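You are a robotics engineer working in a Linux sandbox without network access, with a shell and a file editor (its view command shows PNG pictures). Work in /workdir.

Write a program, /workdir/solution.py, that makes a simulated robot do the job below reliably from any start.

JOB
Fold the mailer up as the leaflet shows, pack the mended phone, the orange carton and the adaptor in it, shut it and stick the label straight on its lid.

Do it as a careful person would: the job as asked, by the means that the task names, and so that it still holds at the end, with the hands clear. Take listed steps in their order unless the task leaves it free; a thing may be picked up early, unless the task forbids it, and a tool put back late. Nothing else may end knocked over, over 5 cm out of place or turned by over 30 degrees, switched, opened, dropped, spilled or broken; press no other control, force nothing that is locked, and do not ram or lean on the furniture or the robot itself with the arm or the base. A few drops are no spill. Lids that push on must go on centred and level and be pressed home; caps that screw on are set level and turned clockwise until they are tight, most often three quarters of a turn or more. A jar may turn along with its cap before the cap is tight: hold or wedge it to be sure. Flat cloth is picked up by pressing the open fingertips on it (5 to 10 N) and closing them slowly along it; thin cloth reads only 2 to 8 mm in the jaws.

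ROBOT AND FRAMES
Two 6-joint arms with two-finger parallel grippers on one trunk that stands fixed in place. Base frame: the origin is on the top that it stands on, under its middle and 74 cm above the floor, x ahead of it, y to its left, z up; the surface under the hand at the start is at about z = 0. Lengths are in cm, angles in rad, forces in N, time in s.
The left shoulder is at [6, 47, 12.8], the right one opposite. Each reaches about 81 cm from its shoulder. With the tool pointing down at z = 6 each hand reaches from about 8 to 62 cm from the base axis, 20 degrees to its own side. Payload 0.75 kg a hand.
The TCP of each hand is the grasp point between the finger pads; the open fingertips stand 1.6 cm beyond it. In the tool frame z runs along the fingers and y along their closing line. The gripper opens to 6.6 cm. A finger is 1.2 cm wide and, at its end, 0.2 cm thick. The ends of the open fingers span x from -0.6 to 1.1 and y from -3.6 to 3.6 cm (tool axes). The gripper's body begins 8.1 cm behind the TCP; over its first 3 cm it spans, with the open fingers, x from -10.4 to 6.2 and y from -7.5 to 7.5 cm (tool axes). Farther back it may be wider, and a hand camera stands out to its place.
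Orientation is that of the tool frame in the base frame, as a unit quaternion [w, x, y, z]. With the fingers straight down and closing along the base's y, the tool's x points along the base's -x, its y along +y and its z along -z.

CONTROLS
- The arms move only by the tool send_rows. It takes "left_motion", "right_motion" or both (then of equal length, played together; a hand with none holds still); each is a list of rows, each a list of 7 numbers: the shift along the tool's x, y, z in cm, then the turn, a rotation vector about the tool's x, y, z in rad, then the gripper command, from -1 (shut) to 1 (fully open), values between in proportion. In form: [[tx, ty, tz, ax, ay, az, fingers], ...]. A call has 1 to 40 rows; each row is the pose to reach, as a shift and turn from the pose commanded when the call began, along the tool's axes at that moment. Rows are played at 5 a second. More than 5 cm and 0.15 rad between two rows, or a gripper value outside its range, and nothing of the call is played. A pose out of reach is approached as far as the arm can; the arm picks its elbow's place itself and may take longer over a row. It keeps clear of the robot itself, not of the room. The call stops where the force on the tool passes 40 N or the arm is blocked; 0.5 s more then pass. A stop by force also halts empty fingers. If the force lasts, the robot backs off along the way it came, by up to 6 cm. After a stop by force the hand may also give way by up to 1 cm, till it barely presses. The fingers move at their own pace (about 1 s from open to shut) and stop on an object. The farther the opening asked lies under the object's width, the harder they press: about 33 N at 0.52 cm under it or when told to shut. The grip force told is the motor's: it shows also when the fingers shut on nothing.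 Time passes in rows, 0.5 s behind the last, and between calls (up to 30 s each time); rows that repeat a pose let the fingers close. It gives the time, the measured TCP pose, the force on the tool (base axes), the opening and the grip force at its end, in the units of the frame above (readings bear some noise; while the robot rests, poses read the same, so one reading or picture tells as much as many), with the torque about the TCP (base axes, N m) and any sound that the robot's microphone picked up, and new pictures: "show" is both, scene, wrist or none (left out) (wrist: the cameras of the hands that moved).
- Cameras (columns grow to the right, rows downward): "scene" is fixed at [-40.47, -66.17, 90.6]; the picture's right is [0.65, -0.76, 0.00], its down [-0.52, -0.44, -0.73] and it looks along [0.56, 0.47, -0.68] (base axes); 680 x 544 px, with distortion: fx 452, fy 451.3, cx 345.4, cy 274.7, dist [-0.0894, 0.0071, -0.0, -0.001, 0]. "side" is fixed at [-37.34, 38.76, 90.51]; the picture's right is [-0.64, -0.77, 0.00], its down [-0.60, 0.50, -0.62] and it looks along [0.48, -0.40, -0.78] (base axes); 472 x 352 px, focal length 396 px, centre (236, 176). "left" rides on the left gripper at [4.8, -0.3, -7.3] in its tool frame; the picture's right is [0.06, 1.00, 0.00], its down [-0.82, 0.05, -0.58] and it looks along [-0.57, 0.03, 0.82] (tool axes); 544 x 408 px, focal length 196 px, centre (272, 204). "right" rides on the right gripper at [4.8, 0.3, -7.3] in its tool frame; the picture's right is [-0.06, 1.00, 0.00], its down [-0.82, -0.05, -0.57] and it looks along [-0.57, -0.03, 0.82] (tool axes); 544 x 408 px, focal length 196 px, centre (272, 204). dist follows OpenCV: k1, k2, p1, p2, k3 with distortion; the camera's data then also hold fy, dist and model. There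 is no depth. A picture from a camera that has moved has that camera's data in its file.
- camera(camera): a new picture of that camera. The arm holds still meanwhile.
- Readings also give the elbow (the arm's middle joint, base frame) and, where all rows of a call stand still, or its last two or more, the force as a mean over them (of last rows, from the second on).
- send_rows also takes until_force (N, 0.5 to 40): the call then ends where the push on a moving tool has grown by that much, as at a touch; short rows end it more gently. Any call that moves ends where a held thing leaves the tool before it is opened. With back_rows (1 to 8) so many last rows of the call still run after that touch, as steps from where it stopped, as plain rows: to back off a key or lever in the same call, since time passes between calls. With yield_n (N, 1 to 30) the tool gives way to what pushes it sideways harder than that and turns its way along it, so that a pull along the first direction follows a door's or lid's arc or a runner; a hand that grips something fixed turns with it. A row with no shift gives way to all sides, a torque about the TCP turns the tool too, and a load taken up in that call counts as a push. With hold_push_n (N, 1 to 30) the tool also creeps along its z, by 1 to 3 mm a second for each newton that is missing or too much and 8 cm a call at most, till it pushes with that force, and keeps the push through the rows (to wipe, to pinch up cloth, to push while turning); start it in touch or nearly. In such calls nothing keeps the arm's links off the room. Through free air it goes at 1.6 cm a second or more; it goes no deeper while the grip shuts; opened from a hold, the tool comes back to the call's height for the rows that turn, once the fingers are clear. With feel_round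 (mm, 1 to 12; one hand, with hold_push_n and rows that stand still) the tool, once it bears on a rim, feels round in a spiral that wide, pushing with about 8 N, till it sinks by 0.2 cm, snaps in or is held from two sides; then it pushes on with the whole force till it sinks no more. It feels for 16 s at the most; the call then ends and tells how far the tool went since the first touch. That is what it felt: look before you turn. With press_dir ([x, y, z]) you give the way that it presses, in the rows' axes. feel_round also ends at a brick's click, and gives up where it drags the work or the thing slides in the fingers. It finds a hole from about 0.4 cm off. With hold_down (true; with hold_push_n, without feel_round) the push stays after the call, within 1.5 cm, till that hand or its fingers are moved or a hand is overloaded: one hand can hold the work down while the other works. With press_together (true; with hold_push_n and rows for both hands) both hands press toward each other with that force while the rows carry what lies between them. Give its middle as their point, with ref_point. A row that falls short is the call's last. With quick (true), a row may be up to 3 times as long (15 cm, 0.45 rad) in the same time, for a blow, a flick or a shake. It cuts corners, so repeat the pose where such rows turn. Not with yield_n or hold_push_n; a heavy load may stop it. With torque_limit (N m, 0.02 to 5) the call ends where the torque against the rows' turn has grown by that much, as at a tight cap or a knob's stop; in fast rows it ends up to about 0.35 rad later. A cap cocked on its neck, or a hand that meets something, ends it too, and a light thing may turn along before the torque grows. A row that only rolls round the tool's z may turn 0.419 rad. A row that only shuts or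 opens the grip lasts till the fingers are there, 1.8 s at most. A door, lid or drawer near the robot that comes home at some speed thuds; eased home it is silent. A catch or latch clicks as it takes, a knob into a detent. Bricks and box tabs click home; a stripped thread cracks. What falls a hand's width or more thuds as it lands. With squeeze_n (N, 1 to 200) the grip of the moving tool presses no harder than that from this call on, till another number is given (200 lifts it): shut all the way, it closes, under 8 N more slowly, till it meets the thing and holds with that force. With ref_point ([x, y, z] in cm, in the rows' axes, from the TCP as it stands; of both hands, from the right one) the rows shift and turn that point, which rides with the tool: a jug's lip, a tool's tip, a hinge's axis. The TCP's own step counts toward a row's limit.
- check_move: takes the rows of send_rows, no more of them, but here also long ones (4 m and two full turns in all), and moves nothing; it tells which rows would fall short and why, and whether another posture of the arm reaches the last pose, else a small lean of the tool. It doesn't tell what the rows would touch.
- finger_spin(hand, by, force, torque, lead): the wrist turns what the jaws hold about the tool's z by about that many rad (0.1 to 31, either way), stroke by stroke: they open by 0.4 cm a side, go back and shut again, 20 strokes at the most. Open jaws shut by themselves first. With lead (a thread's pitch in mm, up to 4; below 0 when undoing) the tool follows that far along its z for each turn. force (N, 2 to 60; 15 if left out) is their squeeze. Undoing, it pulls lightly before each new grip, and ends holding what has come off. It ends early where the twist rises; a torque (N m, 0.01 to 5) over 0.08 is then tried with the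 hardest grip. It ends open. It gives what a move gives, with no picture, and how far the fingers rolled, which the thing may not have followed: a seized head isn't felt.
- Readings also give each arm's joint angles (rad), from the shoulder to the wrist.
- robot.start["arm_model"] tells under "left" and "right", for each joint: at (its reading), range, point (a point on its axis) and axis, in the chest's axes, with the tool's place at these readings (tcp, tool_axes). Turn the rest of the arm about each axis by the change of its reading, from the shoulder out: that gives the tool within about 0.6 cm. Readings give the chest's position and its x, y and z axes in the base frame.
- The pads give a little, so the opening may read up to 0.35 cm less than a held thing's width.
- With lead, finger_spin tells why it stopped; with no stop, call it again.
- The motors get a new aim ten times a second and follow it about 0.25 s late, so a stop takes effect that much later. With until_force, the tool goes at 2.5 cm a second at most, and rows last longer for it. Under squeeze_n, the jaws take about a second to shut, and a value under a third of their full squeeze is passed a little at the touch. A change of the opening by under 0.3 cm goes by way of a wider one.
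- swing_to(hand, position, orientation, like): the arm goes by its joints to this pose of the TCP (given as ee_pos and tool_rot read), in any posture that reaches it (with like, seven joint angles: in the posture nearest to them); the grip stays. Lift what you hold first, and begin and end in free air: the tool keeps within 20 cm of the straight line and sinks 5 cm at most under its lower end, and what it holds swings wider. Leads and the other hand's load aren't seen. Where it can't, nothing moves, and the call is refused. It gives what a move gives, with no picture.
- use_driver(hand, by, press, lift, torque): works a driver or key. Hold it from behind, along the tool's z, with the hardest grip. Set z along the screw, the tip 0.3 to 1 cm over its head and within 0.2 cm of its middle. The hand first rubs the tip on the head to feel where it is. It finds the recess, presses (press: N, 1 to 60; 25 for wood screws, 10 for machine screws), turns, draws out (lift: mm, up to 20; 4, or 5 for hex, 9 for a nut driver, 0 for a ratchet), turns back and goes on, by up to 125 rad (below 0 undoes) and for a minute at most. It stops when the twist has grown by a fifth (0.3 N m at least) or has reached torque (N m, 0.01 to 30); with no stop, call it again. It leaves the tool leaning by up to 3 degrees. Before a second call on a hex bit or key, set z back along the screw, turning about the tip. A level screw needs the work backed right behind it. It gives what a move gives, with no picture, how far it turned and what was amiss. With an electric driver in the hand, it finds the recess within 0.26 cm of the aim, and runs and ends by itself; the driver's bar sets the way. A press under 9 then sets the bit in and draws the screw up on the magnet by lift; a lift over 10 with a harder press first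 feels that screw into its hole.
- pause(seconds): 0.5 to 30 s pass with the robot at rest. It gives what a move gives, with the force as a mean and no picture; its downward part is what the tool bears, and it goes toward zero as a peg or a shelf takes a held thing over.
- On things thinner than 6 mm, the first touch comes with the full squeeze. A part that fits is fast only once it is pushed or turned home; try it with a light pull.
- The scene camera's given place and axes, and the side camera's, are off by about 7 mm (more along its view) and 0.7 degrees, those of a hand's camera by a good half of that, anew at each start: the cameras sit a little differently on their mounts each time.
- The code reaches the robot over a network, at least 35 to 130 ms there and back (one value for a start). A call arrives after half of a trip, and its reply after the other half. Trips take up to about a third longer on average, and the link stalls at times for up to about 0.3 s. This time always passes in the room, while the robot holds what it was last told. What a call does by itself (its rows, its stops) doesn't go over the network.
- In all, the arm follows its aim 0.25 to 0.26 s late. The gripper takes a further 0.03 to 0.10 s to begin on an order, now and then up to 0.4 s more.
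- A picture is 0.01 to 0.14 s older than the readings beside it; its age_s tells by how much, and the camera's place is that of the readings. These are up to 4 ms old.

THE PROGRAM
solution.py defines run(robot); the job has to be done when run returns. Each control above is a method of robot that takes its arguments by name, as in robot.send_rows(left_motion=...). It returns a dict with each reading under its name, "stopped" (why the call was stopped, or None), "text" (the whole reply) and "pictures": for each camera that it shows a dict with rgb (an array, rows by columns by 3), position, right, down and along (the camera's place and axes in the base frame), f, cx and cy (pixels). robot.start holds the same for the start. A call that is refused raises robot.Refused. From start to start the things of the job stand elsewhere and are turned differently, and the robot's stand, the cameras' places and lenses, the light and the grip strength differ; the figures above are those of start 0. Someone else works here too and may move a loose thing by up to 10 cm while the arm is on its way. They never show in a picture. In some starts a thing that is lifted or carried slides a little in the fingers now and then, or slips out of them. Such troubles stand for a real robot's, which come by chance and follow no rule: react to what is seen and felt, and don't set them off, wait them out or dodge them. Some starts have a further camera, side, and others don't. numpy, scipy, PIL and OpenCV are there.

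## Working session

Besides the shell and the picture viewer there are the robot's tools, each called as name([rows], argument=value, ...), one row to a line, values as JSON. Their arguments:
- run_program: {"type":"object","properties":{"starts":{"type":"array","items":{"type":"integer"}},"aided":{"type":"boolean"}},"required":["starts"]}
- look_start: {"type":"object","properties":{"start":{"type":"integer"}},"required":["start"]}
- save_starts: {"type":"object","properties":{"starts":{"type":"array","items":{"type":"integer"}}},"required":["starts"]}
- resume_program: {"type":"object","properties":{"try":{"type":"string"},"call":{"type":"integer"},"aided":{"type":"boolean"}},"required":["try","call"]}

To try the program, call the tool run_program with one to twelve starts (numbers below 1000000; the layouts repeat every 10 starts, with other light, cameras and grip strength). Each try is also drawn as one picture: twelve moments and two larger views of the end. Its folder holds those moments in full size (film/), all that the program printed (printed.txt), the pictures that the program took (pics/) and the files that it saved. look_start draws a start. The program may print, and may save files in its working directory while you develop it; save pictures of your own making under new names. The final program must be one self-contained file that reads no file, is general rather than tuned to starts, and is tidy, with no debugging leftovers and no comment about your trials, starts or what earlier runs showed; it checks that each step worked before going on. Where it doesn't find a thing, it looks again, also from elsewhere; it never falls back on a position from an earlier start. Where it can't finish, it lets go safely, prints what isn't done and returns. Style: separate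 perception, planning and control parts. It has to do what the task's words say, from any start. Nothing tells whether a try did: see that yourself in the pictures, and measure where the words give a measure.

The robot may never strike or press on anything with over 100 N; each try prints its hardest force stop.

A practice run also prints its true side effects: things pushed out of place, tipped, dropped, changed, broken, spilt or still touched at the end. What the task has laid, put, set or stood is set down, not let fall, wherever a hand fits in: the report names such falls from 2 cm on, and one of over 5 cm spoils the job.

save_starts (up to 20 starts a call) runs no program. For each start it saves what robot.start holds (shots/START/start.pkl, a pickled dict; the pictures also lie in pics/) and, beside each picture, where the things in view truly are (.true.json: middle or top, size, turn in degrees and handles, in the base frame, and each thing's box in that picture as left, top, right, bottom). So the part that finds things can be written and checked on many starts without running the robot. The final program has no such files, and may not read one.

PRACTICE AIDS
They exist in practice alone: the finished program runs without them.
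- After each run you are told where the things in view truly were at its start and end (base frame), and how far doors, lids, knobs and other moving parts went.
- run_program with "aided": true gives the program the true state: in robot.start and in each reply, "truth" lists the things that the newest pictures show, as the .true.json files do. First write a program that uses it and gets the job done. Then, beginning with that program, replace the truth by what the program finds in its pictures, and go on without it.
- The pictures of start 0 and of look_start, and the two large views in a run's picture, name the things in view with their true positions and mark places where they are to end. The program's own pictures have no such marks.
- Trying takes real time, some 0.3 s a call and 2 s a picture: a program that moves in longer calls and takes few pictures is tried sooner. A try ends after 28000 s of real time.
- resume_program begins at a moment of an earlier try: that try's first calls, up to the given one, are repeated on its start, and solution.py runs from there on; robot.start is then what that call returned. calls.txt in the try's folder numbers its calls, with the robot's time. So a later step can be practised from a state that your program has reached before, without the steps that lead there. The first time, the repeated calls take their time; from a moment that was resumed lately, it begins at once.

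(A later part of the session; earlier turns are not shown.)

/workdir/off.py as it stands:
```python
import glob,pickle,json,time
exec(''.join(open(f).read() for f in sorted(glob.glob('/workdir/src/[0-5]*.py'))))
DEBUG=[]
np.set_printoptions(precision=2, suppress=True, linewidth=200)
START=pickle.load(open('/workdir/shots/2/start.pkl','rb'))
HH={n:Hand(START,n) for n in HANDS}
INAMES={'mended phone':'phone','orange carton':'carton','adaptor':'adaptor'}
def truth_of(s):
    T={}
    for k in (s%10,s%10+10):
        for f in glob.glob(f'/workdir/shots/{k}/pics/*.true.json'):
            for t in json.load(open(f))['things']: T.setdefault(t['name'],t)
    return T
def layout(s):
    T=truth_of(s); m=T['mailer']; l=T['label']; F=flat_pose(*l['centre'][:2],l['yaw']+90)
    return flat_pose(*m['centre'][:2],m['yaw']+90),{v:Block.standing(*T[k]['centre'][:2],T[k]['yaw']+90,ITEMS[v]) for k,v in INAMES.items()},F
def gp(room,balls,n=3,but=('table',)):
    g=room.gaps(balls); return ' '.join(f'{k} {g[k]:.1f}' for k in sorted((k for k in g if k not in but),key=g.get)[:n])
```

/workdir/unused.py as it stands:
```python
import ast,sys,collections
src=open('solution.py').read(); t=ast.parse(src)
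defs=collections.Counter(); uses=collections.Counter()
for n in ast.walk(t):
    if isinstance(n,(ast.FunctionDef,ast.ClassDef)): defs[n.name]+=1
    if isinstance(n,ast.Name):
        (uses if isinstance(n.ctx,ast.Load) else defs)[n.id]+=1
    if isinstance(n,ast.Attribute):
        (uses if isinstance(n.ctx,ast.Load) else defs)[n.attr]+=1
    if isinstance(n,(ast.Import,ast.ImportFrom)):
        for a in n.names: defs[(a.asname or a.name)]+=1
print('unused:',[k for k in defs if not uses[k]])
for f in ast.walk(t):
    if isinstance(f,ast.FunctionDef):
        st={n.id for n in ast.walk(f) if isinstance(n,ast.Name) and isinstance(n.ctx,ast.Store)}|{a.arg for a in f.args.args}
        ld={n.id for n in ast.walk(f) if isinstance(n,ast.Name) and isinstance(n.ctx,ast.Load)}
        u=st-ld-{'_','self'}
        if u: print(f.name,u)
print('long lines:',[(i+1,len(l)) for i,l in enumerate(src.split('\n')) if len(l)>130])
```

```bash
cd /workdir; cat mkfinal.sh; ./mkfinal.sh; cp solution.py final_v3.py; awk 'length>120' solution.py | head; python3 dry.py 2 3
```

```text
#!/bin/sh
cd /workdir; python3 - <<'PY'
import glob,re
parts=['\n'.join(l for l in open(f).read().split('\n') if 'DEBUG' not in l).strip('\n') for f in sorted(glob.glob('src/[0-5]*.py'))]
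open('solution.py','w').write('\n\n\n'.join(parts)+'\n')
PY
python3 -c "exec(open('solution.py').read())"; python3 unused.py
unused: ['run', '__matmul__', '_']
long lines: []
2 OK M [20. -5.] -12 F [ 24. -47.] 12 ['ad', 'nudge-ca'] 15s take the label/r-trunk -1.2 || 
```

run_program(starts=[400,401,402,403,404,405,406,407,408,409])

```text
start 400: the program ran to its end; ended at 839 s after 603 calls; force stops 0; side effects: none; picture: runs/135_start400/film.png
truly, at the start (base frame, cm): mailer middle [14.5, -9.0, 0.2], turned -95.0 degrees; mended phone middle [5.2, 25.9, 0.8], turned -93.0 degrees; mailer inside top [14.9, -9.0, 0.3], turned -95.0 degrees; orange carton middle [20.1, 32.6, 0.8], turned -87.0 degrees; adaptor middle [17.3, 22.6, 1.1], turned -102.0 degrees; label middle [29.2, -42.6, 7.5], turned -127.0 degrees; mailer lid middle [33.7, -10.6, 0.2], turned to -0.0 degrees (shut 90.0, open 0.0); mailer right lid wing middle [32.7, -22.4, 0.2], turned to 0.0 degrees (shut 90.0, open 0.0); mailer back wall middle [24.2, -9.8, 0.2], turned to -0.0 degrees (shut 90.0, open 0.0); mailer tuck flap middle [42.8, -11.3, 0.2], turned to -0.0 degrees (shut 90.0, open 0.0); mailer right back ear middle [23.0, -22.5, 0.2], turned to 0.0 degrees (shut 90.0, open 0.0); mailer left lid wing middle [34.7, 1.3, 0.2], turned to 0.0 degrees (shut 90.0, open 0.0); mailer left back ear middle [25.1, 3.0, 0.2], turned to 0.0 degrees (shut 90.0, open 0.0); mailer right outer wall middle [13.3, -22.8, 0.2], turned to 0.0 degrees (shut 90.0, open 0.0); mailer left inner wall middle [16.3, 12.6, 0.2], turned to 0.0 degrees (shut 90.0, open 0.0); mailer right wall top middle [13.0, -26.7, 0.2], turned to 0.0 degrees (shut 90.0, open 0.0)
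truly, at the end (base frame, cm): label middle [31.6, -44.8, 7.5], turned -128.0 degrees; mailer left wall top middle [27.7, 12.2, 7.3], turned to 82.1 degrees (shut 90.0, open 0.0); label feeder middle [32.2, -44.9, 3.8], turned -127.0 degrees; mailer left outer wall middle [27.7, 12.6, 3.7], turned to 89.7 degrees (shut 90.0, open 0.0); mailer right wall top middle [28.1, -7.8, 7.3], turned to 81.2 degrees (shut 90.0, open 0.0); mailer left lid wing middle [27.8, 11.2, 4.4], turned to 95.3 degrees (shut 90.0, open 0.0); mailer left inner wall middle [27.7, 11.9, 3.8], turned to 97.3 degrees (shut 90.0, open 0.0); mailer right outer wall middle [28.1, -8.1, 3.7], turned to 89.7 degrees (shut 90.0, open 0.0); mailer right front ear middle [24.4, -7.9, 3.8], turned to 89.5 degrees (shut 90.0, open 0.0); mailer right inner wall middle [28.1, -7.4, 3.9], turned to 98.1 degrees (shut 90.0, open 0.0); mailer lid middle [27.9, 2.2, 7.0], turned to 91.1 degrees (shut 90.0, open 0.0); mailer tuck flap middle [22.0, 2.1, 3.6], turned to 88.4 degrees (shut 90.0, open 0.0); mailer front wall middle [21.4, 2.1, 3.7], turned to 84.1 degrees (shut 90.0, open 0.0); leaflet middle [52.4, -51.0, 13.3], turned -90.0 degrees; brown tape roll middle [54.5, 40.0, 2.4], turned -90.0 degrees
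truly, parts that move: mailer lid turns from 90 (shut) to 0 (open) degrees: -0 at the start, -11.7 to 91.2 on the way, 91.1 at the end; mailer right lid wing turns from 90 (shut) to 0 (open) degrees: 0 at the start, 0 to 172 on the way, 92.2 at the end; mailer back wall turns from 90 (shut) to 0 (open) degrees: -0 at the start, -0 to 137.2 on the way, 91.1 at the end; mailer tuck flap turns from 90 (shut) to 0 (open) degrees: -0 at the start, -0 to 109.2 on the way, 88.4 at the end; mailer right back ear turns from 90 (shut) to 0 (open) degrees: 0 at the start, -101.7 to 167.3 on the way, 89.6 at the end; mailer left lid wing turns from 90 (shut) to 0 (open) degrees: 0 at the start, 0 to 172 on the way, 95.3 at the end; mailer left back ear turns from 90 (shut) to 0 (open) degrees: 0 at the start, -4.8 to 167.7 on the way, 89.7 at the end; mailer right outer wall turns from 90 (shut) to 0 (open) degrees: 0 at the start, -0.9 to 90.6 on the way, 89.7 at the end
pack the adaptor: a move ended early: stopped in row 1 (left hand): the held thing left the tool; the commanded pose is now the measured one.
take the label: not yet as it should be.
take the label: not yet as it should be.
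take the label: too little of the label overhangs its feeder.
take the label: too little of the label overhangs its feeder.
Given up, as 4 tries did not do it. Not done: take the label; lay the label on the lid; stick the label down, straight.

start 401: the program ran to its end; ended at 828 s after 577 calls; force stops 0; side effects: none; picture: runs/135_start401/film.png
truly, at the start (base frame, cm): mailer middle [22.3, -12.7, 0.2], turned -68.0 degrees; mended phone middle [5.1, 24.5, 0.8], turned -90.0 degrees; mailer inside top [22.7, -12.5, 0.3], turned -68.0 degrees; orange carton middle [21.1, 25.7, 0.8], turned -109.0 degrees; adaptor middle [26.9, 18.1, 1.1], turned -100.0 degrees; label middle [26.1, -48.7, 7.5], turned -98.0 degrees; mailer left lid wing middle [35.7, 5.6, 0.2], turned to 0.0 degrees (shut 90.0, open 0.0); mailer right back ear middle [35.9, -20.9, 0.2], turned to 0.0 degrees (shut 90.0, open 0.0); mailer right lid wing middle [44.6, -16.4, 0.2], turned to 0.0 degrees (shut 90.0, open 0.0); mailer left back ear middle [26.4, 2.8, 0.2], turned to 0.0 degrees (shut 90.0, open 0.0); mailer right wall top middle [29.0, -29.1, 0.2], turned to 0.0 degrees (shut 90.0, open 0.0); mailer right inner wall middle [30.4, -32.7, 0.2], turned to 0.0 degrees (shut 90.0, open 0.0); mailer right outer wall middle [27.5, -25.5, 0.2], turned to 0.0 degrees (shut 90.0, open 0.0); mailer lid middle [40.1, -5.4, 0.2], turned to -0.0 degrees (shut 90.0, open 0.0); mailer tuck flap middle [48.6, -2.0, 0.2], turned to -0.0 degrees (shut 90.0, open 0.0); mailer back wall middle [31.3, -9.0, 0.2], turned to -0.0 degrees (shut 90.0, open 0.0)
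truly, at the end (base frame, cm): mailer middle [27.8, 2.5, 0.2], turned -90.0 degrees; label middle [27.9, 2.6, 7.2], turned -90.0 degrees; mailer left wall top middle [27.8, 12.5, 7.3], turned to 81.7 degrees (shut 90.0, open 0.0); mailer left outer wall middle [27.8, 12.8, 3.7], turned to 89.7 degrees (shut 90.0, open 0.0); mailer left front ear middle [24.0, 12.5, 3.9], turned to 89.5 degrees (shut 90.0, open 0.0); mailer left inner wall middle [27.8, 12.1, 3.9], turned to 97.7 degrees (shut 90.0, open 0.0); mailer left lid wing middle [27.9, 11.4, 4.4], turned to 95.3 degrees (shut 90.0, open 0.0); mailer right wall top middle [27.8, -7.5, 7.3], turned to 81.9 degrees (shut 90.0, open 0.0); label feeder middle [29.9, -49.2, 3.8], turned -98.0 degrees; mailer right outer wall middle [27.8, -7.9, 3.7], turned to 89.7 degrees (shut 90.0, open 0.0); mailer right front ear middle [24.0, -7.5, 3.9], turned to 89.6 degrees (shut 90.0, open 0.0); mailer right inner wall middle [27.8, -7.1, 3.9], turned to 97.5 degrees (shut 90.0, open 0.0); mailer lid middle [27.8, 2.5, 7.0], turned to 91.1 degrees (shut 90.0, open 0.0); mailer tuck flap middle [21.9, 2.5, 3.6], turned to 88.4 degrees (shut 90.0, open 0.0); mailer front wall middle [21.3, 2.5, 3.7], turned to 83.8 degrees (shut 90.0, open 0.0); mailer back wall middle [33.9, 2.5, 3.7], turned to 91.1 degrees (shut 90.0, open 0.0)
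truly, parts that move: mailer left lid wing turns from 90 (shut) to 0 (open) degrees: 0 at the start, 0 to 172 on the way, 95.3 at the end; mailer right back ear turns from 90 (shut) to 0 (open) degrees: 0 at the start, -100.5 to 168.6 on the way, 89.7 at the end; mailer right lid wing turns from 90 (shut) to 0 (open) degrees: 0 at the start, 0 to 171 on the way, 90.4 at the end; mailer left back ear turns from 90 (shut) to 0 (open) degrees: 0 at the start, -6.1 to 166.8 on the way, 89.6 at the end; mailer right wall top turns from 90 (shut) to 0 (open) degrees: 0 at the start, -1.4 to 86.1 on the way, 81.9 at the end; mailer right inner wall turns from 90 (shut) to 0 (open) degrees: 0 at the start, -1.1 to 109.8 on the way, 97.5 at the end; mailer right outer wall turns from 90 (shut) to 0 (open) degrees: 0 at the start, -0.3 to 90.6 on the way, 89.7 at the end; mailer lid turns from 90 (shut) to 0 (open) degrees: -0 at the start, -12.7 to 91.2 on the way, 91.1 at the end
The mailer is folded, packed, shut and labelled.

start 402: the program ran to its end; ended at 773 s after 568 calls; force stops 0; side effects: none; picture: runs/135_start402/film.png
truly, at the start (base frame, cm): mailer middle [19.9, -4.8, 0.2], turned -102.0 degrees; mended phone middle [6.2, 21.9, 0.8], turned -108.0 degrees; mailer inside top [20.3, -4.9, 0.3], turned -102.0 degrees; orange carton middle [6.2, 33.3, 0.8], turned -110.0 degrees; adaptor middle [27.7, 23.9, 1.1], turned -108.0 degrees; label middle [24.0, -46.6, 7.5], turned -78.0 degrees; mailer lid middle [38.7, -8.9, 0.2], turned to -0.0 degrees (shut 90.0, open 0.0); mailer back wall middle [29.4, -6.9, 0.2], turned to -0.0 degrees (shut 90.0, open 0.0); mailer right lid wing middle [36.2, -20.5, 0.2], turned to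 0.0 degrees (shut 90.0, open 0.0); mailer right back ear middle [26.6, -19.3, 0.2], turned to 0.0 degrees (shut 90.0, open 0.0); mailer tuck flap middle [47.7, -10.9, 0.2], turned to -0.0 degrees (shut 90.0, open 0.0); mailer left lid wing middle [41.3, 2.6, 0.2], turned to 0.0 degrees (shut 90.0, open 0.0); mailer left back ear middle [32.0, 5.6, 0.2], turned to 0.0 degrees (shut 90.0, open 0.0); mailer right outer wall middle [17.0, -18.4, 0.2], turned to 0.0 degrees (shut 90.0, open 0.0); mailer left inner wall middle [24.6, 16.3, 0.2], turned to 0.0 degrees (shut 90.0, open 0.0); mailer right wall top middle [16.1, -22.2, 0.2], turned to 0.0 degrees (shut 90.0, open 0.0)
truly, at the end (base frame, cm): mailer middle [28.1, 2.2, 0.2], turned -90.0 degrees; label middle [28.3, 2.4, 7.2], turned -90.0 degrees; mailer left wall top middle [28.1, 12.3, 7.3], turned to 81.7 degrees (shut 90.0, open 0.0); label feeder middle [27.7, -45.8, 3.8], turned -78.0 degrees; mailer left outer wall middle [28.1, 12.6, 3.7], turned to 89.7 degrees (shut 90.0, open 0.0); mailer left lid wing middle [28.2, 11.2, 4.4], turned to 95.2 degrees (shut 90.0, open 0.0); mailer left inner wall middle [28.1, 11.9, 3.9], turned to 97.7 degrees (shut 90.0, open 0.0); mailer right wall top middle [28.2, -7.8, 7.3], turned to 82.5 degrees (shut 90.0, open 0.0); mailer right outer wall middle [28.2, -8.1, 3.7], turned to 89.7 degrees (shut 90.0, open 0.0); mailer right front ear middle [24.4, -7.8, 3.8], turned to 89.6 degrees (shut 90.0, open 0.0); mailer right inner wall middle [28.2, -7.4, 3.8], turned to 96.9 degrees (shut 90.0, open 0.0); mailer lid middle [28.2, 2.2, 7.0], turned to 91.1 degrees (shut 90.0, open 0.0); leaflet middle [49.4, -51.1, 13.3], turned -83.0 degrees; mailer tuck flap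 middle [22.2, 2.2, 3.6], turned to 88.4 degrees (shut 90.0, open 0.0); mailer front wall middle [21.6, 2.2, 3.7], turned to 83.8 degrees (shut 90.0, open 0.0); mailer back wall middle [34.2, 2.3, 3.7], turned to 91.1 degrees (shut 90.0, open 0.0)
truly, parts that move: mailer lid turns from 90 (shut) to 0 (open) degrees: -0 at the start, -13.3 to 91.2 on the way, 91.1 at the end; mailer back wall turns from 90 (shut) to 0 (open) degrees: -0 at the start, -0 to 137.9 on the way, 91.1 at the end; mailer right lid wing turns from 90 (shut) to 0 (open) degrees: 0 at the start, 0 to 172 on the way, 89.5 at the end; mailer right back ear turns from 90 (shut) to 0 (open) degrees: 0 at the start, -101.6 to 167.1 on the way, 89.7 at the end; mailer tuck flap turns from 90 (shut) to 0 (open) degrees: -0 at the start, -0 to 108 on the way, 88.4 at the end; mailer left lid wing turns from 90 (shut) to 0 (open) degrees: 0 at the start, 0 to 172 on the way, 95.2 at the end; mailer left back ear turns from 90 (shut) to 0 (open) degrees: 0 at the start, -6 to 168.7 on the way, 89.6 at the end; mailer right outer wall turns from 90 (shut) to 0 (open) degrees: 0 at the start, -3.8 to 90.5 on the way, 89.7 at the end
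The mailer is folded, packed, shut and labelled.

start 403: the program ran to its end; ended at 814 s after 562 calls; force stops 0; side effects: none; picture: runs/135_start403/film.png
truly, at the start (base frame, cm): mailer middle [16.6, -5.7, 0.2], turned -101.0 degrees; mended phone middle [4.4, 19.4, 0.8], turned -62.0 degrees; mailer inside top [17.0, -5.8, 0.3], turned -101.0 degrees; orange carton middle [26.3, 31.7, 0.8], turned -95.0 degrees; adaptor middle [20.0, 24.0, 1.1], turned -110.0 degrees; label middle [26.4, -45.7, 7.5], turned -69.0 degrees; mailer lid middle [35.5, -9.5, 0.2], turned to -0.0 degrees (shut 90.0, open 0.0); mailer back wall middle [26.2, -7.6, 0.2], turned to -0.0 degrees (shut 90.0, open 0.0); mailer left lid wing middle [37.9, 2.1, 0.2], turned to 0.0 degrees (shut 90.0, open 0.0); mailer tuck flap middle [44.5, -11.3, 0.2], turned to -0.0 degrees (shut 90.0, open 0.0); mailer left back ear middle [28.5, 4.9, 0.2], turned to 0.0 degrees (shut 90.0, open 0.0); mailer right lid wing middle [33.2, -21.1, 0.2], turned to 0.0 degrees (shut 90.0, open 0.0); mailer left inner wall middle [20.9, 15.5, 0.2], turned to 0.0 degrees (shut 90.0, open 0.0); mailer right back ear middle [23.5, -20.1, 0.2], turned to 0.0 degrees (shut 90.0, open 0.0); mailer left wall top middle [20.2, 11.7, 0.2], turned to 0.0 degrees (shut 90.0, open 0.0); mailer left outer wall middle [19.4, 7.9, 0.2], turned to 0.0 degrees (shut 90.0, open 0.0)
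truly, at the end (base frame, cm): mailer middle [27.8, 2.8, 0.2], turned -89.0 degrees; label middle [28.0, 2.8, 7.2], turned -89.0 degrees; mailer left wall top middle [27.6, 12.8, 7.3], turned to 81.0 degrees (shut 90.0, open 0.0); label feeder middle [30.0, -44.4, 3.8], turned -69.0 degrees; mailer left outer wall middle [27.6, 13.2, 3.7], turned to 89.7 degrees (shut 90.0, open 0.0); mailer left front ear middle [23.9, 12.8, 3.8], turned to 89.5 degrees (shut 90.0, open 0.0); mailer left inner wall middle [27.6, 12.4, 3.9], turned to 98.3 degrees (shut 90.0, open 0.0); mailer left lid wing middle [27.7, 11.7, 4.4], turned to 95.7 degrees (shut 90.0, open 0.0); mailer right wall top middle [27.9, -7.2, 7.3], turned to 81.8 degrees (shut 90.0, open 0.0); mailer right outer wall middle [27.9, -7.5, 3.7], turned to 89.7 degrees (shut 90.0, open 0.0); mailer right front ear middle [24.3, -7.3, 3.8], turned to 89.5 degrees (shut 90.0, open 0.0); mailer right inner wall middle [27.9, -6.8, 3.9], turned to 97.6 degrees (shut 90.0, open 0.0); mailer lid middle [27.8, 2.8, 7.0], turned to 91.1 degrees (shut 90.0, open 0.0); leaflet middle [51.8, -48.1, 13.3], turned -92.0 degrees; mailer tuck flap middle [21.9, 2.7, 3.6], turned to 88.4 degrees (shut 90.0, open 0.0); mailer front wall middle [21.3, 2.7, 3.7], turned to 85.5 degrees (shut 90.0, open 0.0)
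truly, parts that move: mailer lid turns from 90 (shut) to 0 (open) degrees: -0 at the start, -12.3 to 91.2 on the way, 91.1 at the end; mailer back wall turns from 90 (shut) to 0 (open) degrees: -0 at the start, -0 to 138.1 on the way, 91.1 at the end; mailer left lid wing turns from 90 (shut) to 0 (open) degrees: 0 at the start, 0 to 172 on the way, 95.7 at the end; mailer tuck flap turns from 90 (shut) to 0 (open) degrees: -0 at the start, -0 to 108.6 on the way, 88.4 at the end; mailer left back ear turns from 90 (shut) to 0 (open) degrees: 0 at the start, -6.4 to 165.5 on the way, 89.6 at the end; mailer right lid wing turns from 90 (shut) to 0 (open) degrees: 0 at the start, 0 to 172 on the way, 89.2 at the end; mailer left inner wall turns from 90 (shut) to 0 (open) degrees: 0 at the start, 0 to 110 on the way, 98.3 at the end; mailer right back ear turns from 90 (shut) to 0 (open) degrees: 0 at the start, -101 to 165.8 on the way, 89.7 at the end
The mailer is folded, packed, shut and labelled.

start 404: the program ran to its end; ended at 859 s after 582 calls; force stops 0; side effects: none; picture: runs/135_start404/film.png
truly, at the start (base frame, cm): mailer middle [17.5, -6.2, 0.2], turned -90.0 degrees; mended phone middle [5.6, 23.2, 0.8], turned -80.0 degrees; mailer inside top [17.9, -6.2, 0.3], turned -90.0 degrees; orange carton middle [15.2, 32.7, 0.8], turned -48.0 degrees; adaptor middle [33.2, 15.6, 1.1], turned -78.0 degrees; label middle [29.4, -33.5, 7.5], turned -90.0 degrees; mailer lid middle [36.8, -6.2, 0.2], turned to -0.0 degrees (shut 90.0, open 0.0); mailer back wall middle [27.3, -6.2, 0.2], turned to -0.0 degrees (shut 90.0, open 0.0); mailer right lid wing middle [36.8, -18.0, 0.2], turned to 0.0 degrees (shut 90.0,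 open 0.0); mailer right back ear middle [27.1, -18.9, 0.2], turned to 0.0 degrees (shut 90.0, open 0.0); mailer tuck flap middle [46.0, -6.2, 0.2], turned to -0.0 degrees (shut 90.0, open 0.0); mailer left lid wing middle [36.8, 5.7, 0.2], turned to 0.0 degrees (shut 90.0, open 0.0); mailer left back ear middle [27.1, 6.6, 0.2], turned to 0.0 degrees (shut 90.0, open 0.0); mailer right outer wall middle [17.5, -20.1, 0.2], turned to 0.0 degrees (shut 90.0, open 0.0); label feeder middle [33.2, -33.4, 3.8], turned -90.0 degrees; mailer right wall top middle [17.5, -23.9, 0.2], turned to 0.0 degrees (shut 90.0, open 0.0)
truly, at the end (base frame, cm): mailer middle [27.5, 2.3, 0.2], turned -89.0 degrees; label middle [27.8, 2.4, 7.2], turned -90.0 degrees; label feeder middle [33.2, -33.4, 3.8], turned -90.0 degrees; mailer left wall top middle [27.4, 12.3, 7.3], turned to 82.5 degrees (shut 90.0, open 0.0); mailer left outer wall middle [27.4, 12.6, 3.7], turned to 89.7 degrees (shut 90.0, open 0.0); mailer left front ear middle [23.6, 12.2, 3.9], turned to 89.8 degrees (shut 90.0, open 0.0); mailer left lid wing middle [27.5, 11.2, 4.4], turned to 95.5 degrees (shut 90.0, open 0.0); mailer left inner wall middle [27.4, 11.9, 3.8], turned to 96.8 degrees (shut 90.0, open 0.0); mailer right wall top middle [27.7, -7.7, 7.3], turned to 82.5 degrees (shut 90.0, open 0.0); mailer right outer wall middle [27.7, -8.1, 3.7], turned to 89.7 degrees (shut 90.0, open 0.0); mailer right front ear middle [23.9, -7.8, 3.9], turned to 89.8 degrees (shut 90.0, open 0.0); mailer right inner wall middle [27.7, -7.4, 3.8], turned to 96.9 degrees (shut 90.0, open 0.0); mailer lid middle [27.5, 2.3, 7.0], turned to 91.1 degrees (shut 90.0, open 0.0); leaflet middle [51.1, -49.6, 13.3],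 turned -92.0 degrees; mailer tuck flap middle [21.6, 2.2, 3.6], turned to 88.4 degrees (shut 90.0, open 0.0); mailer front wall middle [21.0, 2.2, 3.7], turned to 83.8 degrees (shut 90.0, open 0.0)
truly, parts that move: mailer lid turns from 90 (shut) to 0 (open) degrees: -0 at the start, -13.6 to 91.2 on the way, 91.1 at the end; mailer back wall turns from 90 (shut) to 0 (open) degrees: -0 at the start, -0 to 137.7 on the way, 91.1 at the end; mailer right lid wing turns from 90 (shut) to 0 (open) degrees: 0 at the start, 0 to 172 on the way, 90.7 at the end; mailer right back ear turns from 90 (shut) to 0 (open) degrees: 0 at the start, -101 to 168.3 on the way, 89.6 at the end; mailer tuck flap turns from 90 (shut) to 0 (open) degrees: -0 at the start, -0 to 108.7 on the way, 88.4 at the end; mailer left lid wing turns from 90 (shut) to 0 (open) degrees: 0 at the start, 0 to 172 on the way, 95.5 at the end; mailer left back ear turns from 90 (shut) to 0 (open) degrees: 0 at the start, -5.6 to 165.7 on the way, 89.6 at the end; mailer right outer wall turns from 90 (shut) to 0 (open) degrees: 0 at the start, -2.6 to 90.6 on the way, 89.7 at the end
The mailer is folded, packed, shut and labelled.

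start 405: the program ran to its end; ended at 773 s after 562 calls; force stops 0; side effects: none; picture: runs/135_start405/film.png
truly, at the start (base frame, cm): mailer middle [16.9, -6.4, 0.2], turned -104.0 degrees; mended phone middle [6.3, 23.5, 0.8], turned -69.0 degrees; mailer inside top [17.2, -6.5, 0.3], turned -104.0 degrees; orange carton middle [23.7, 32.3, 0.8], turned -108.0 degrees; adaptor middle [29.1, 22.3, 1.1], turned -113.0 degrees; label middle [26.9, -36.3, 7.5], turned -99.0 degrees; mailer lid middle [35.5, -11.1, 0.2], turned to -0.0 degrees (shut 90.0, open 0.0); mailer back wall middle [26.3, -8.8, 0.2], turned to -0.0 degrees (shut 90.0, open 0.0); mailer left lid wing middle [38.4, 0.5, 0.2], turned to 0.0 degrees (shut 90.0, open 0.0); mailer tuck flap middle [44.4, -13.3, 0.2], turned to -0.0 degrees (shut 90.0, open 0.0); mailer left back ear middle [29.2, 3.6, 0.2], turned to 0.0 degrees (shut 90.0, open 0.0); mailer right lid wing middle [32.7, -22.6, 0.2], turned to 0.0 degrees (shut 90.0, open 0.0); mailer right back ear middle [23.1, -21.1, 0.2], turned to 0.0 degrees (shut 90.0, open 0.0); mailer left outer wall middle [20.2, 7.0, 0.2], turned to 0.0 degrees (shut 90.0, open 0.0); mailer left inner wall middle [22.0, 14.5, 0.2], turned to 0.0 degrees (shut 90.0, open 0.0); mailer left wall top middle [21.1, 10.8, 0.2], turned to 0.0 degrees (shut 90.0, open 0.0)
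truly, at the end (base frame, cm): label middle [28.5, 2.1, 7.2], turned -91.0 degrees; label feeder middle [30.7, -36.9, 3.8], turned -99.0 degrees; mailer left wall top middle [28.5, 12.0, 7.3], turned to 81.6 degrees (shut 90.0, open 0.0); mailer left outer wall middle [28.5, 12.3, 3.7], turned to 89.7 degrees (shut 90.0, open 0.0); mailer left front ear middle [24.8, 12.0, 3.8], turned to 89.5 degrees (shut 90.0, open 0.0); mailer right wall top middle [28.2, -8.1, 7.3], turned to 81.5 degrees (shut 90.0, open 0.0); mailer left lid wing middle [28.6, 11.1, 4.4], turned to 91.4 degrees (shut 90.0, open 0.0); mailer left inner wall middle [28.5, 11.6, 3.9], turned to 97.8 degrees (shut 90.0, open 0.0); mailer right outer wall middle [28.2, -8.4, 3.7], turned to 89.7 degrees (shut 90.0, open 0.0); mailer right front ear middle [24.5, -8.0, 3.8], turned to 89.5 degrees (shut 90.0, open 0.0); mailer right inner wall middle [28.2, -7.7, 3.9], turned to 97.8 degrees (shut 90.0, open 0.0); mailer lid middle [28.4, 1.9, 7.0], turned to 91.1 degrees (shut 90.0, open 0.0); leaflet middle [50.6, -46.7, 13.3], turned -93.0 degrees; mailer tuck flap middle [22.5, 2.0, 3.6], turned to 88.4 degrees (shut 90.0, open 0.0); mailer front wall middle [21.9, 2.0, 3.7], turned to 84.5 degrees (shut 90.0, open 0.0); mailer back wall middle [34.4, 1.8, 3.7], turned to 91.1 degrees (shut 90.0, open 0.0)
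truly, parts that move: mailer lid turns from 90 (shut) to 0 (open) degrees: -0 at the start, -13.8 to 91.2 on the way, 91.1 at the end; mailer back wall turns from 90 (shut) to 0 (open) degrees: -0 at the start, -0 to 137.6 on the way, 91.1 at the end; mailer left lid wing turns from 90 (shut) to 0 (open) degrees: 0 at the start, 0 to 167.6 on the way, 91.4 at the end; mailer tuck flap turns from 90 (shut) to 0 (open) degrees: -0 at the start, -0 to 106.4 on the way, 88.4 at the end; mailer left back ear turns from 90 (shut) to 0 (open) degrees: 0 at the start, -5.5 to 167.5 on the way, 89.6 at the end; mailer right lid wing turns from 90 (shut) to 0 (open) degrees: 0 at the start, 0 to 171.6 on the way, 89.5 at the end; mailer right back ear turns from 90 (shut) to 0 (open) degrees: 0 at the start, -100.9 to 168.7 on the way, 89.7 at the end; mailer left outer wall turns from 90 (shut) to 0 (open) degrees: 0 at the start, 0 to 90.4 on the way, 89.7 at the end
The mailer is folded, packed, shut and labelled.

start 406: the program ran to its end; ended at 796 s after 576 calls; force stops 0; side effects: none; picture: runs/135_start406/film.png
truly, at the start (base frame, cm): mailer middle [20.8, -0.5, 0.2], turned -53.0 degrees; mended phone middle [2.7, 24.6, 0.8], turned -94.0 degrees; mailer inside top [21.1, -0.3, 0.3], turned -53.0 degrees; orange carton middle [20.5, 35.6, 0.8], turned -48.0 degrees; adaptor middle [17.8, 23.4, 1.1], turned -104.0 degrees; label middle [27.7, -48.2, 7.5], turned -124.0 degrees; mailer back wall middle [28.6, 5.3, 0.2], turned to -0.0 degrees (shut 90.0, open 0.0); mailer right back ear middle [36.1, -5.0, 0.2], turned to 0.0 degrees (shut 90.0, open 0.0); mailer right outer wall middle [29.1, -11.7, 0.2], turned to 0.0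 degrees (shut 90.0, open 0.0); mailer left lid wing middle [29.2, 20.5, 0.2], turned to 0.0 degrees (shut 90.0, open 0.0); mailer right wall top middle [31.4, -14.8, 0.2], turned to 0.0 degrees (shut 90.0, open 0.0); mailer lid middle [36.2, 11.0, 0.2], turned to -0.0 degrees (shut 90.0, open 0.0); mailer right lid wing middle [43.3, 1.5, 0.2], turned to 0.0 degrees (shut 90.0, open 0.0); mailer tuck flap middle [43.6, 16.5, 0.2], turned to -0.0 degrees (shut 90.0, open 0.0); mailer front wall middle [13.0, -6.3, 0.2], turned to 0.0 degrees (shut 90.0, open 0.0); mailer right front ear middle [20.7, -16.5, 0.2], turned to -0.0 degrees (shut 90.0, open 0.0)
truly, at the end (base frame, cm): mailer middle [27.0, 2.1, 0.2], turned -89.0 degrees; label middle [27.2, 2.1, 7.2], turned -89.0 degrees; mailer left wall top middle [26.8, 12.1, 7.3], turned to 84.4 degrees (shut 90.0, open 0.0); mailer left outer wall middle [26.8, 12.4, 3.7], turned to 89.6 degrees (shut 90.0, open 0.0); mailer left lid wing middle [27.0, 11.0, 4.4], turned to 95.3 degrees (shut 90.0, open 0.0); mailer left inner wall middle [26.8, 11.7, 3.8], turned to 95.0 degrees (shut 90.0, open 0.0); mailer right wall top middle [27.3, -7.9, 7.3], turned to 82.4 degrees (shut 90.0, open 0.0); label feeder middle [30.9, -50.3, 3.8], turned -124.0 degrees; mailer right outer wall middle [27.3, -8.3, 3.7], turned to 89.7 degrees (shut 90.0, open 0.0); mailer right front ear middle [23.5, -8.0, 3.8], turned to 89.5 degrees (shut 90.0, open 0.0); mailer right inner wall middle [27.3, -7.6, 3.8], turned to 97.0 degrees (shut 90.0, open 0.0); mailer lid middle [27.1, 2.1, 7.0], turned to 91.1 degrees (shut 90.0, open 0.0); leaflet middle [51.3, -46.6, 13.3], turned -87.0 degrees; mailer tuck flap middle [21.1, 2.0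, 3.6], turned to 88.4 degrees (shut 90.0, open 0.0); mailer front wall middle [20.5, 1.9, 3.7], turned to 84.2 degrees (shut 90.0, open 0.0); mailer back wall middle [33.1, 2.2, 3.7], turned to 91.1 degrees (shut 90.0, open 0.0)
truly, parts that move: mailer back wall turns from 90 (shut) to 0 (open) degrees: -0 at the start, -0 to 137.9 on the way, 91.1 at the end; mailer right back ear turns from 90 (shut) to 0 (open) degrees: 0 at the start, -102 to 168.3 on the way, 89.5 at the end; mailer right outer wall turns from 90 (shut) to 0 (open) degrees: 0 at the start, -2.1 to 90.5 on the way, 89.7 at the end; mailer left lid wing turns from 90 (shut) to 0 (open) degrees: 0 at the start, 0 to 172 on the way, 95.3 at the end; mailer right wall top turns from 90 (shut) to 0 (open) degrees: 0 at the start, -1.5 to 89.8 on the way, 82.4 at the end; mailer lid turns from 90 (shut) to 0 (open) degrees: -0 at the start, -14.2 to 91.2 on the way, 91.1 at the end; mailer right lid wing turns from 90 (shut) to 0 (open) degrees: 0 at the start, 0 to 172 on the way, 90.6 at the end; mailer tuck flap turns from 90 (shut) to 0 (open) degrees: -0 at the start, -0.3 to 109.7 on the way, 88.4 at the end
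The mailer is folded, packed, shut and labelled.

start 407: the program ran to its end; ended at 831 s after 572 calls; force stops 0; side effects: none; picture: runs/135_start407/film.png
truly, at the start (base frame, cm): mailer middle [16.4, -10.8, 0.2], turned -92.0 degrees; mended phone middle [5.5, 20.3, 0.8], turned -87.0 degrees; mailer inside top [16.8, -10.8, 0.3], turned -92.0 degrees; orange carton middle [19.4, 35.7, 0.8], turned -118.0 degrees; adaptor middle [18.6, 23.0, 1.1], turned -79.0 degrees; label middle [24.1, -40.2, 9.0], turned -82.0 degrees; mailer left lid wing middle [36.0, 0.5, 0.2], turned to 0.0 degrees (shut 90.0, open 0.0); mailer left back ear middle [26.3, 1.7, 0.2], turned to 0.0 degrees (shut 90.0, open 0.0); mailer lid middle [35.6, -11.3, 0.2], turned to 0.0 degrees (shut 90.0, open 0.0); mailer left inner wall middle [17.0, 10.8, 0.2], turned to 0.0 degrees (shut 90.0, open 0.0); mailer back wall middle [26.1, -11.1, 0.2], turned to 0.0 degrees (shut 90.0, open 0.0); mailer left wall top middle [16.9, 7.0, 0.2], turned to 0.0 degrees (shut 90.0, open 0.0); mailer right lid wing middle [35.3, -23.2, 0.2], turned to 0.0 degrees (shut 90.0, open 0.0); mailer right back ear middle [25.6, -23.8, 0.2], turned to 0.0 degrees (shut 90.0, open 0.0); mailer left outer wall middle [16.7, 3.1, 0.2], turned to 0.0 degrees (shut 90.0, open 0.0); mailer tuck flap middle [44.8, -11.6, 0.2], turned to 0.0 degrees (shut 90.0, open 0.0)
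truly, at the end (base frame, cm): mailer middle [27.9, 2.5, 0.2], turned -89.0 degrees; label middle [28.2, 2.5, 7.2], turned -89.0 degrees; label feeder middle [27.4, -39.9, 3.8], turned -82.0 degrees; mailer left wall top middle [27.7, 12.6, 7.3], turned to 82.2 degrees (shut 90.0, open 0.0); mailer left outer wall middle [27.7, 12.9, 3.7], turned to 89.7 degrees (shut 90.0, open 0.0); mailer left lid wing middle [27.8, 11.5, 4.4], turned to 95.1 degrees (shut 90.0, open 0.0); mailer left inner wall middle [27.7, 12.2, 3.8], turned to 97.2 degrees (shut 90.0, open 0.0); mailer right wall top middle [28.0, -7.5, 7.3], turned to 81.5 degrees (shut 90.0, open 0.0); mailer right outer wall middle [28.0, -7.8, 3.7], turned to 89.7 degrees (shut 90.0, open 0.0); mailer right front ear middle [24.2, -7.5, 3.9], turned to 89.9 degrees (shut 90.0, open 0.0); mailer right inner wall middle [28.0, -7.1, 3.9], turned to 97.8 degrees (shut 90.0, open 0.0); leaflet middle [50.2, -46.8, 13.3], turned -89.0 degrees; mailer lid middle [27.9, 2.5, 7.0], turned to 91.1 degrees (shut 90.0, open 0.0); mailer tuck flap middle [22.0, 2.5, 3.6], turned to 88.4 degrees (shut 90.0, open 0.0); mailer front wall middle [21.3, 2.4, 3.7], turned to 83.7 degrees (shut 90.0, open 0.0); mailer back wall middle [33.9, 2.6, 3.7], turned to 91.1 degrees (shut 90.0, open 0.0)
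truly, parts that move: mailer left lid wing turns from 90 (shut) to 0 (open) degrees: 0 at the start, 0 to 172 on the way, 95.1 at the end; mailer left back ear turns from 90 (shut) to 0 (open) degrees: 0 at the start, -6.3 to 164.2 on the way, 89.7 at the end; mailer lid turns from 90 (shut) to 0 (open) degrees: 0 at the start, -13.7 to 91.2 on the way, 91.1 at the end; mailer left inner wall turns from 90 (shut) to 0 (open) degrees: 0 at the start, -0.1 to 110.4 on the way, 97.2 at the end; mailer back wall turns from 90 (shut) to 0 (open) degrees: 0 at the start, 0 to 138.1 on the way, 91.1 at the end; mailer left wall top turns from 90 (shut) to 0 (open) degrees: 0 at the start, -0.1 to 92.5 on the way, 82.2 at the end; mailer right lid wing turns from 90 (shut) to 0 (open) degrees: 0 at the start, 0 to 172 on the way, 92 at the end; mailer right back ear turns from 90 (shut) to 0 (open) degrees: 0 at the start, -101.4 to 166.8 on the way, 89.6 at the end
The mailer is folded, packed, shut and labelled.

start 408: the program ran to its end; ended at 863 s after 634 calls; force stops 1, the hardest at 40 N; side effects: none; picture: runs/135_start408/film.png
truly, at the start (base frame, cm): mailer middle [17.7, -13.5, 0.2], turned -56.0 degrees; mended phone middle [4.7, 22.7, 0.8], turned -65.0 degrees; mailer inside top [18.0, -13.2, 0.3], turned -56.0 degrees; orange carton middle [19.8, 30.6, 0.8], turned -80.0 degrees; adaptor middle [25.9, 20.4, 1.1], turned -87.0 degrees; label middle [23.8, -50.4, 7.5], turned -77.0 degrees; mailer right back ear middle [32.8, -18.7, 0.2], turned to 0.0 degrees (shut 90.0, open 0.0); mailer right lid wing middle [40.3, -12.5, 0.2], turned to 0.0 degrees (shut 90.0, open 0.0); mailer right wall top middle [27.7, -28.2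, 0.2], turned to 0.0 degrees (shut 90.0, open 0.0); mailer right outer wall middle [25.5, -25.0, 0.2], turned to 0.0 degrees (shut 90.0, open 0.0); mailer right inner wall middle [29.8, -31.4, 0.2], turned to 0.0 degrees (shut 90.0, open 0.0); mailer left lid wing middle [27.0, 7.2, 0.2], turned to 0.0 degrees (shut 90.0, open 0.0); mailer back wall middle [25.7, -8.0, 0.2], turned to -0.0 degrees (shut 90.0, open 0.0); mailer tuck flap middle [41.2, 2.5, 0.2], turned to -0.0 degrees (shut 90.0, open 0.0); mailer lid middle [33.6, -2.7, 0.2], turned to -0.0 degrees (shut 90.0, open 0.0); mailer right front ear middle [16.9, -29.4, 0.2], turned to -0.0 degrees (shut 90.0, open 0.0)
truly, at the end (base frame, cm): mailer middle [28.0, 2.4, 0.2], turned -89.0 degrees; label middle [28.2, 2.4, 7.2], turned -89.0 degrees; mailer left wall top middle [27.8, 12.4, 7.3], turned to 81.7 degrees (shut 90.0, open 0.0); mailer left outer wall middle [27.8, 12.7, 3.7], turned to 89.7 degrees (shut 90.0, open 0.0); mailer left front ear middle [24.0, 12.3, 3.9], turned to 89.5 degrees (shut 90.0, open 0.0); mailer left lid wing middle [27.9, 11.3, 4.4], turned to 95.0 degrees (shut 90.0, open 0.0); mailer left inner wall middle [27.8, 12.0, 3.9], turned to 97.6 degrees (shut 90.0, open 0.0); mailer right wall top middle [28.2, -7.7, 7.3], turned to 81.5 degrees (shut 90.0, open 0.0); label feeder middle [27.5, -49.5, 3.8], turned -77.0 degrees; mailer right outer wall middle [28.2, -8.0, 3.7], turned to 89.7 degrees (shut 90.0, open 0.0); mailer right front ear middle [24.4, -7.7, 3.9], turned to 89.5 degrees (shut 90.0, open 0.0); mailer right inner wall middle [28.1, -7.3, 3.9], turned to 97.8 degrees (shut 90.0, open 0.0); mailer lid middle [28.0, 2.4, 7.0], turned to 91.1 degrees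 (shut 90.0, open 0.0); leaflet middle [49.6, -48.6, 13.3], turned -86.0 degrees; mailer tuck flap middle [22.1, 2.2, 3.6], turned to 88.4 degrees (shut 90.0, open 0.0); mailer front wall middle [21.4, 2.2, 3.7], turned to 83.8 degrees (shut 90.0, open 0.0)
truly, parts that move: mailer right back ear turns from 90 (shut) to 0 (open) degrees: 0 at the start, -101.2 to 168.2 on the way, 89.7 at the end; mailer right lid wing turns from 90 (shut) to 0 (open) degrees: 0 at the start, 0 to 172 on the way, 90.1 at the end; mailer right wall top turns from 90 (shut) to 0 (open) degrees: 0 at the start, -1.5 to 88.5 on the way, 81.5 at the end; mailer right outer wall turns from 90 (shut) to 0 (open) degrees: 0 at the start, -0.3 to 90.6 on the way, 89.7 at the end; mailer right inner wall turns from 90 (shut) to 0 (open) degrees: 0 at the start, -1.1 to 110.2 on the way, 97.8 at the end; mailer left lid wing turns from 90 (shut) to 0 (open) degrees: 0 at the start, 0 to 172 on the way, 95 at the end; mailer back wall turns from 90 (shut) to 0 (open) degrees: -0 at the start, -0 to 138 on the way, 91.1 at the end; mailer tuck flap turns from 90 (shut) to 0 (open) degrees: -0 at the start, -0 to 109.3 on the way, 88.4 at the end
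lift the front edge: not yet as it should be.
prop the back wall: a move ended early: stopped in row 12 (right hand): the force on the tool passed its limit at 40 N (the readings are from after the stop); the commanded pose is now the measured one.
The mailer is folded, packed, shut and labelled.

start 409: the program ran to its end; ended at 784 s after 559 calls; force stops 0; side effects: none; picture: runs/135_start409/film.png
truly, at the start (base frame, cm): mailer middle [24.7, -4.0, 0.2], turned -118.0 degrees; mended phone middle [6.5, 25.7, 0.8], turned -79.0 degrees; mailer inside top [25.0, -4.2, 0.3], turned -118.0 degrees; orange carton middle [30.3, 26.9, 0.8], turned -83.0 degrees; adaptor middle [19.7, 19.6, 1.1], turned -99.0 degrees; label middle [26.3, -40.2, 7.5], turned -63.0 degrees; mailer back wall middle [33.3, -8.5, 0.2], turned to -0.0 degrees (shut 90.0, open 0.0); mailer left inner wall middle [34.8, 15.1, 0.2], turned to 0.0 degrees (shut 90.0, open 0.0); mailer lid middle [41.7, -13.0, 0.2], turned to -0.0 degrees (shut 90.0, open 0.0); mailer left wall top middle [33.0, 11.8, 0.2], turned to 0.0 degrees (shut 90.0, open 0.0); mailer left outer wall middle [31.2, 8.3, 0.2], turned to 0.0 degrees (shut 90.0, open 0.0); mailer right back ear middle [27.2, -19.7, 0.2], turned to 0.0 degrees (shut 90.0, open 0.0); mailer left back ear middle [39.1, 2.8, 0.2], turned to 0.0 degrees (shut 90.0, open 0.0); mailer right lid wing middle [36.2, -23.5, 0.2], turned to 0.0 degrees (shut 90.0, open 0.0); mailer left lid wing middle [47.3, -2.5, 0.2], turned to 0.0 degrees (shut 90.0, open 0.0); mailer left front ear middle [22.2, 11.8, 0.2], turned to -0.0 degrees (shut 90.0, open 0.0)
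truly, at the end (base frame, cm): mailer middle [28.2, 2.7, 0.2], turned -89.0 degrees; label middle [28.5, 2.7, 7.2], turned -89.0 degrees; label feeder middle [29.7, -38.5, 3.8], turned -63.0 degrees; mailer left wall top middle [28.0, 12.8, 7.3], turned to 81.8 degrees (shut 90.0, open 0.0); mailer left outer wall middle [28.0, 13.1, 3.7], turned to 89.7 degrees (shut 90.0, open 0.0); mailer left front ear middle [24.2, 12.7, 3.9], turned to 89.5 degrees (shut 90.0, open 0.0); mailer left lid wing middle [28.1, 11.7, 4.4], turned to 95.0 degrees (shut 90.0, open 0.0); mailer left inner wall middle [28.0, 12.4, 3.9], turned to 97.5 degrees (shut 90.0, open 0.0); mailer right wall top middle [28.3, -7.3, 7.3], turned to 82.0 degrees (shut 90.0, open 0.0); mailer right outer wall middle [28.3, -7.6, 3.7], turned to 89.7 degrees (shut 90.0, open 0.0); mailer right front ear middle [24.6, -7.3, 3.9], turned to 89.6 degrees (shut 90.0, open 0.0); mailer right inner wall middle [28.3, -6.9, 3.9], turned to 97.4 degrees (shut 90.0, open 0.0); mailer lid middle [28.2, 2.7, 7.0], turned to 91.1 degrees (shut 90.0, open 0.0); leaflet middle [49.6, -49.1, 13.3], turned -88.0 degrees; mailer tuck flap middle [22.3, 2.6, 3.6], turned to 88.4 degrees (shut 90.0, open 0.0); mailer front wall middle [21.6, 2.6, 3.7], turned to 83.8 degrees (shut 90.0, open 0.0)
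truly, parts that move: mailer back wall turns from 90 (shut) to 0 (open) degrees: -0 at the start, -0 to 138 on the way, 91.1 at the end; mailer left inner wall turns from 90 (shut) to 0 (open) degrees: 0 at the start, -0.1 to 110 on the way, 97.5 at the end; mailer lid turns from 90 (shut) to 0 (open) degrees: -0 at the start, -13.2 to 91.2 on the way, 91.1 at the end; mailer left wall top turns from 90 (shut) to 0 (open) degrees: 0 at the start, -0.1 to 91 on the way, 81.8 at the end; mailer left outer wall turns from 90 (shut) to 0 (open) degrees: 0 at the start, -1.4 to 90.4 on the way, 89.7 at the end; mailer right back ear turns from 90 (shut) to 0 (open) degrees: 0 at the start, -101.2 to 165.6 on the way, 89.6 at the end; mailer left back ear turns from 90 (shut) to 0 (open) degrees: 0 at the start, -6.2 to 166.3 on the way, 89.6 at the end; mailer right lid wing turns from 90 (shut) to 0 (open) degrees: 0 at the start, 0 to 172 on the way, 91.3 at the end
The mailer is folded, packed, shut and labelled.
```

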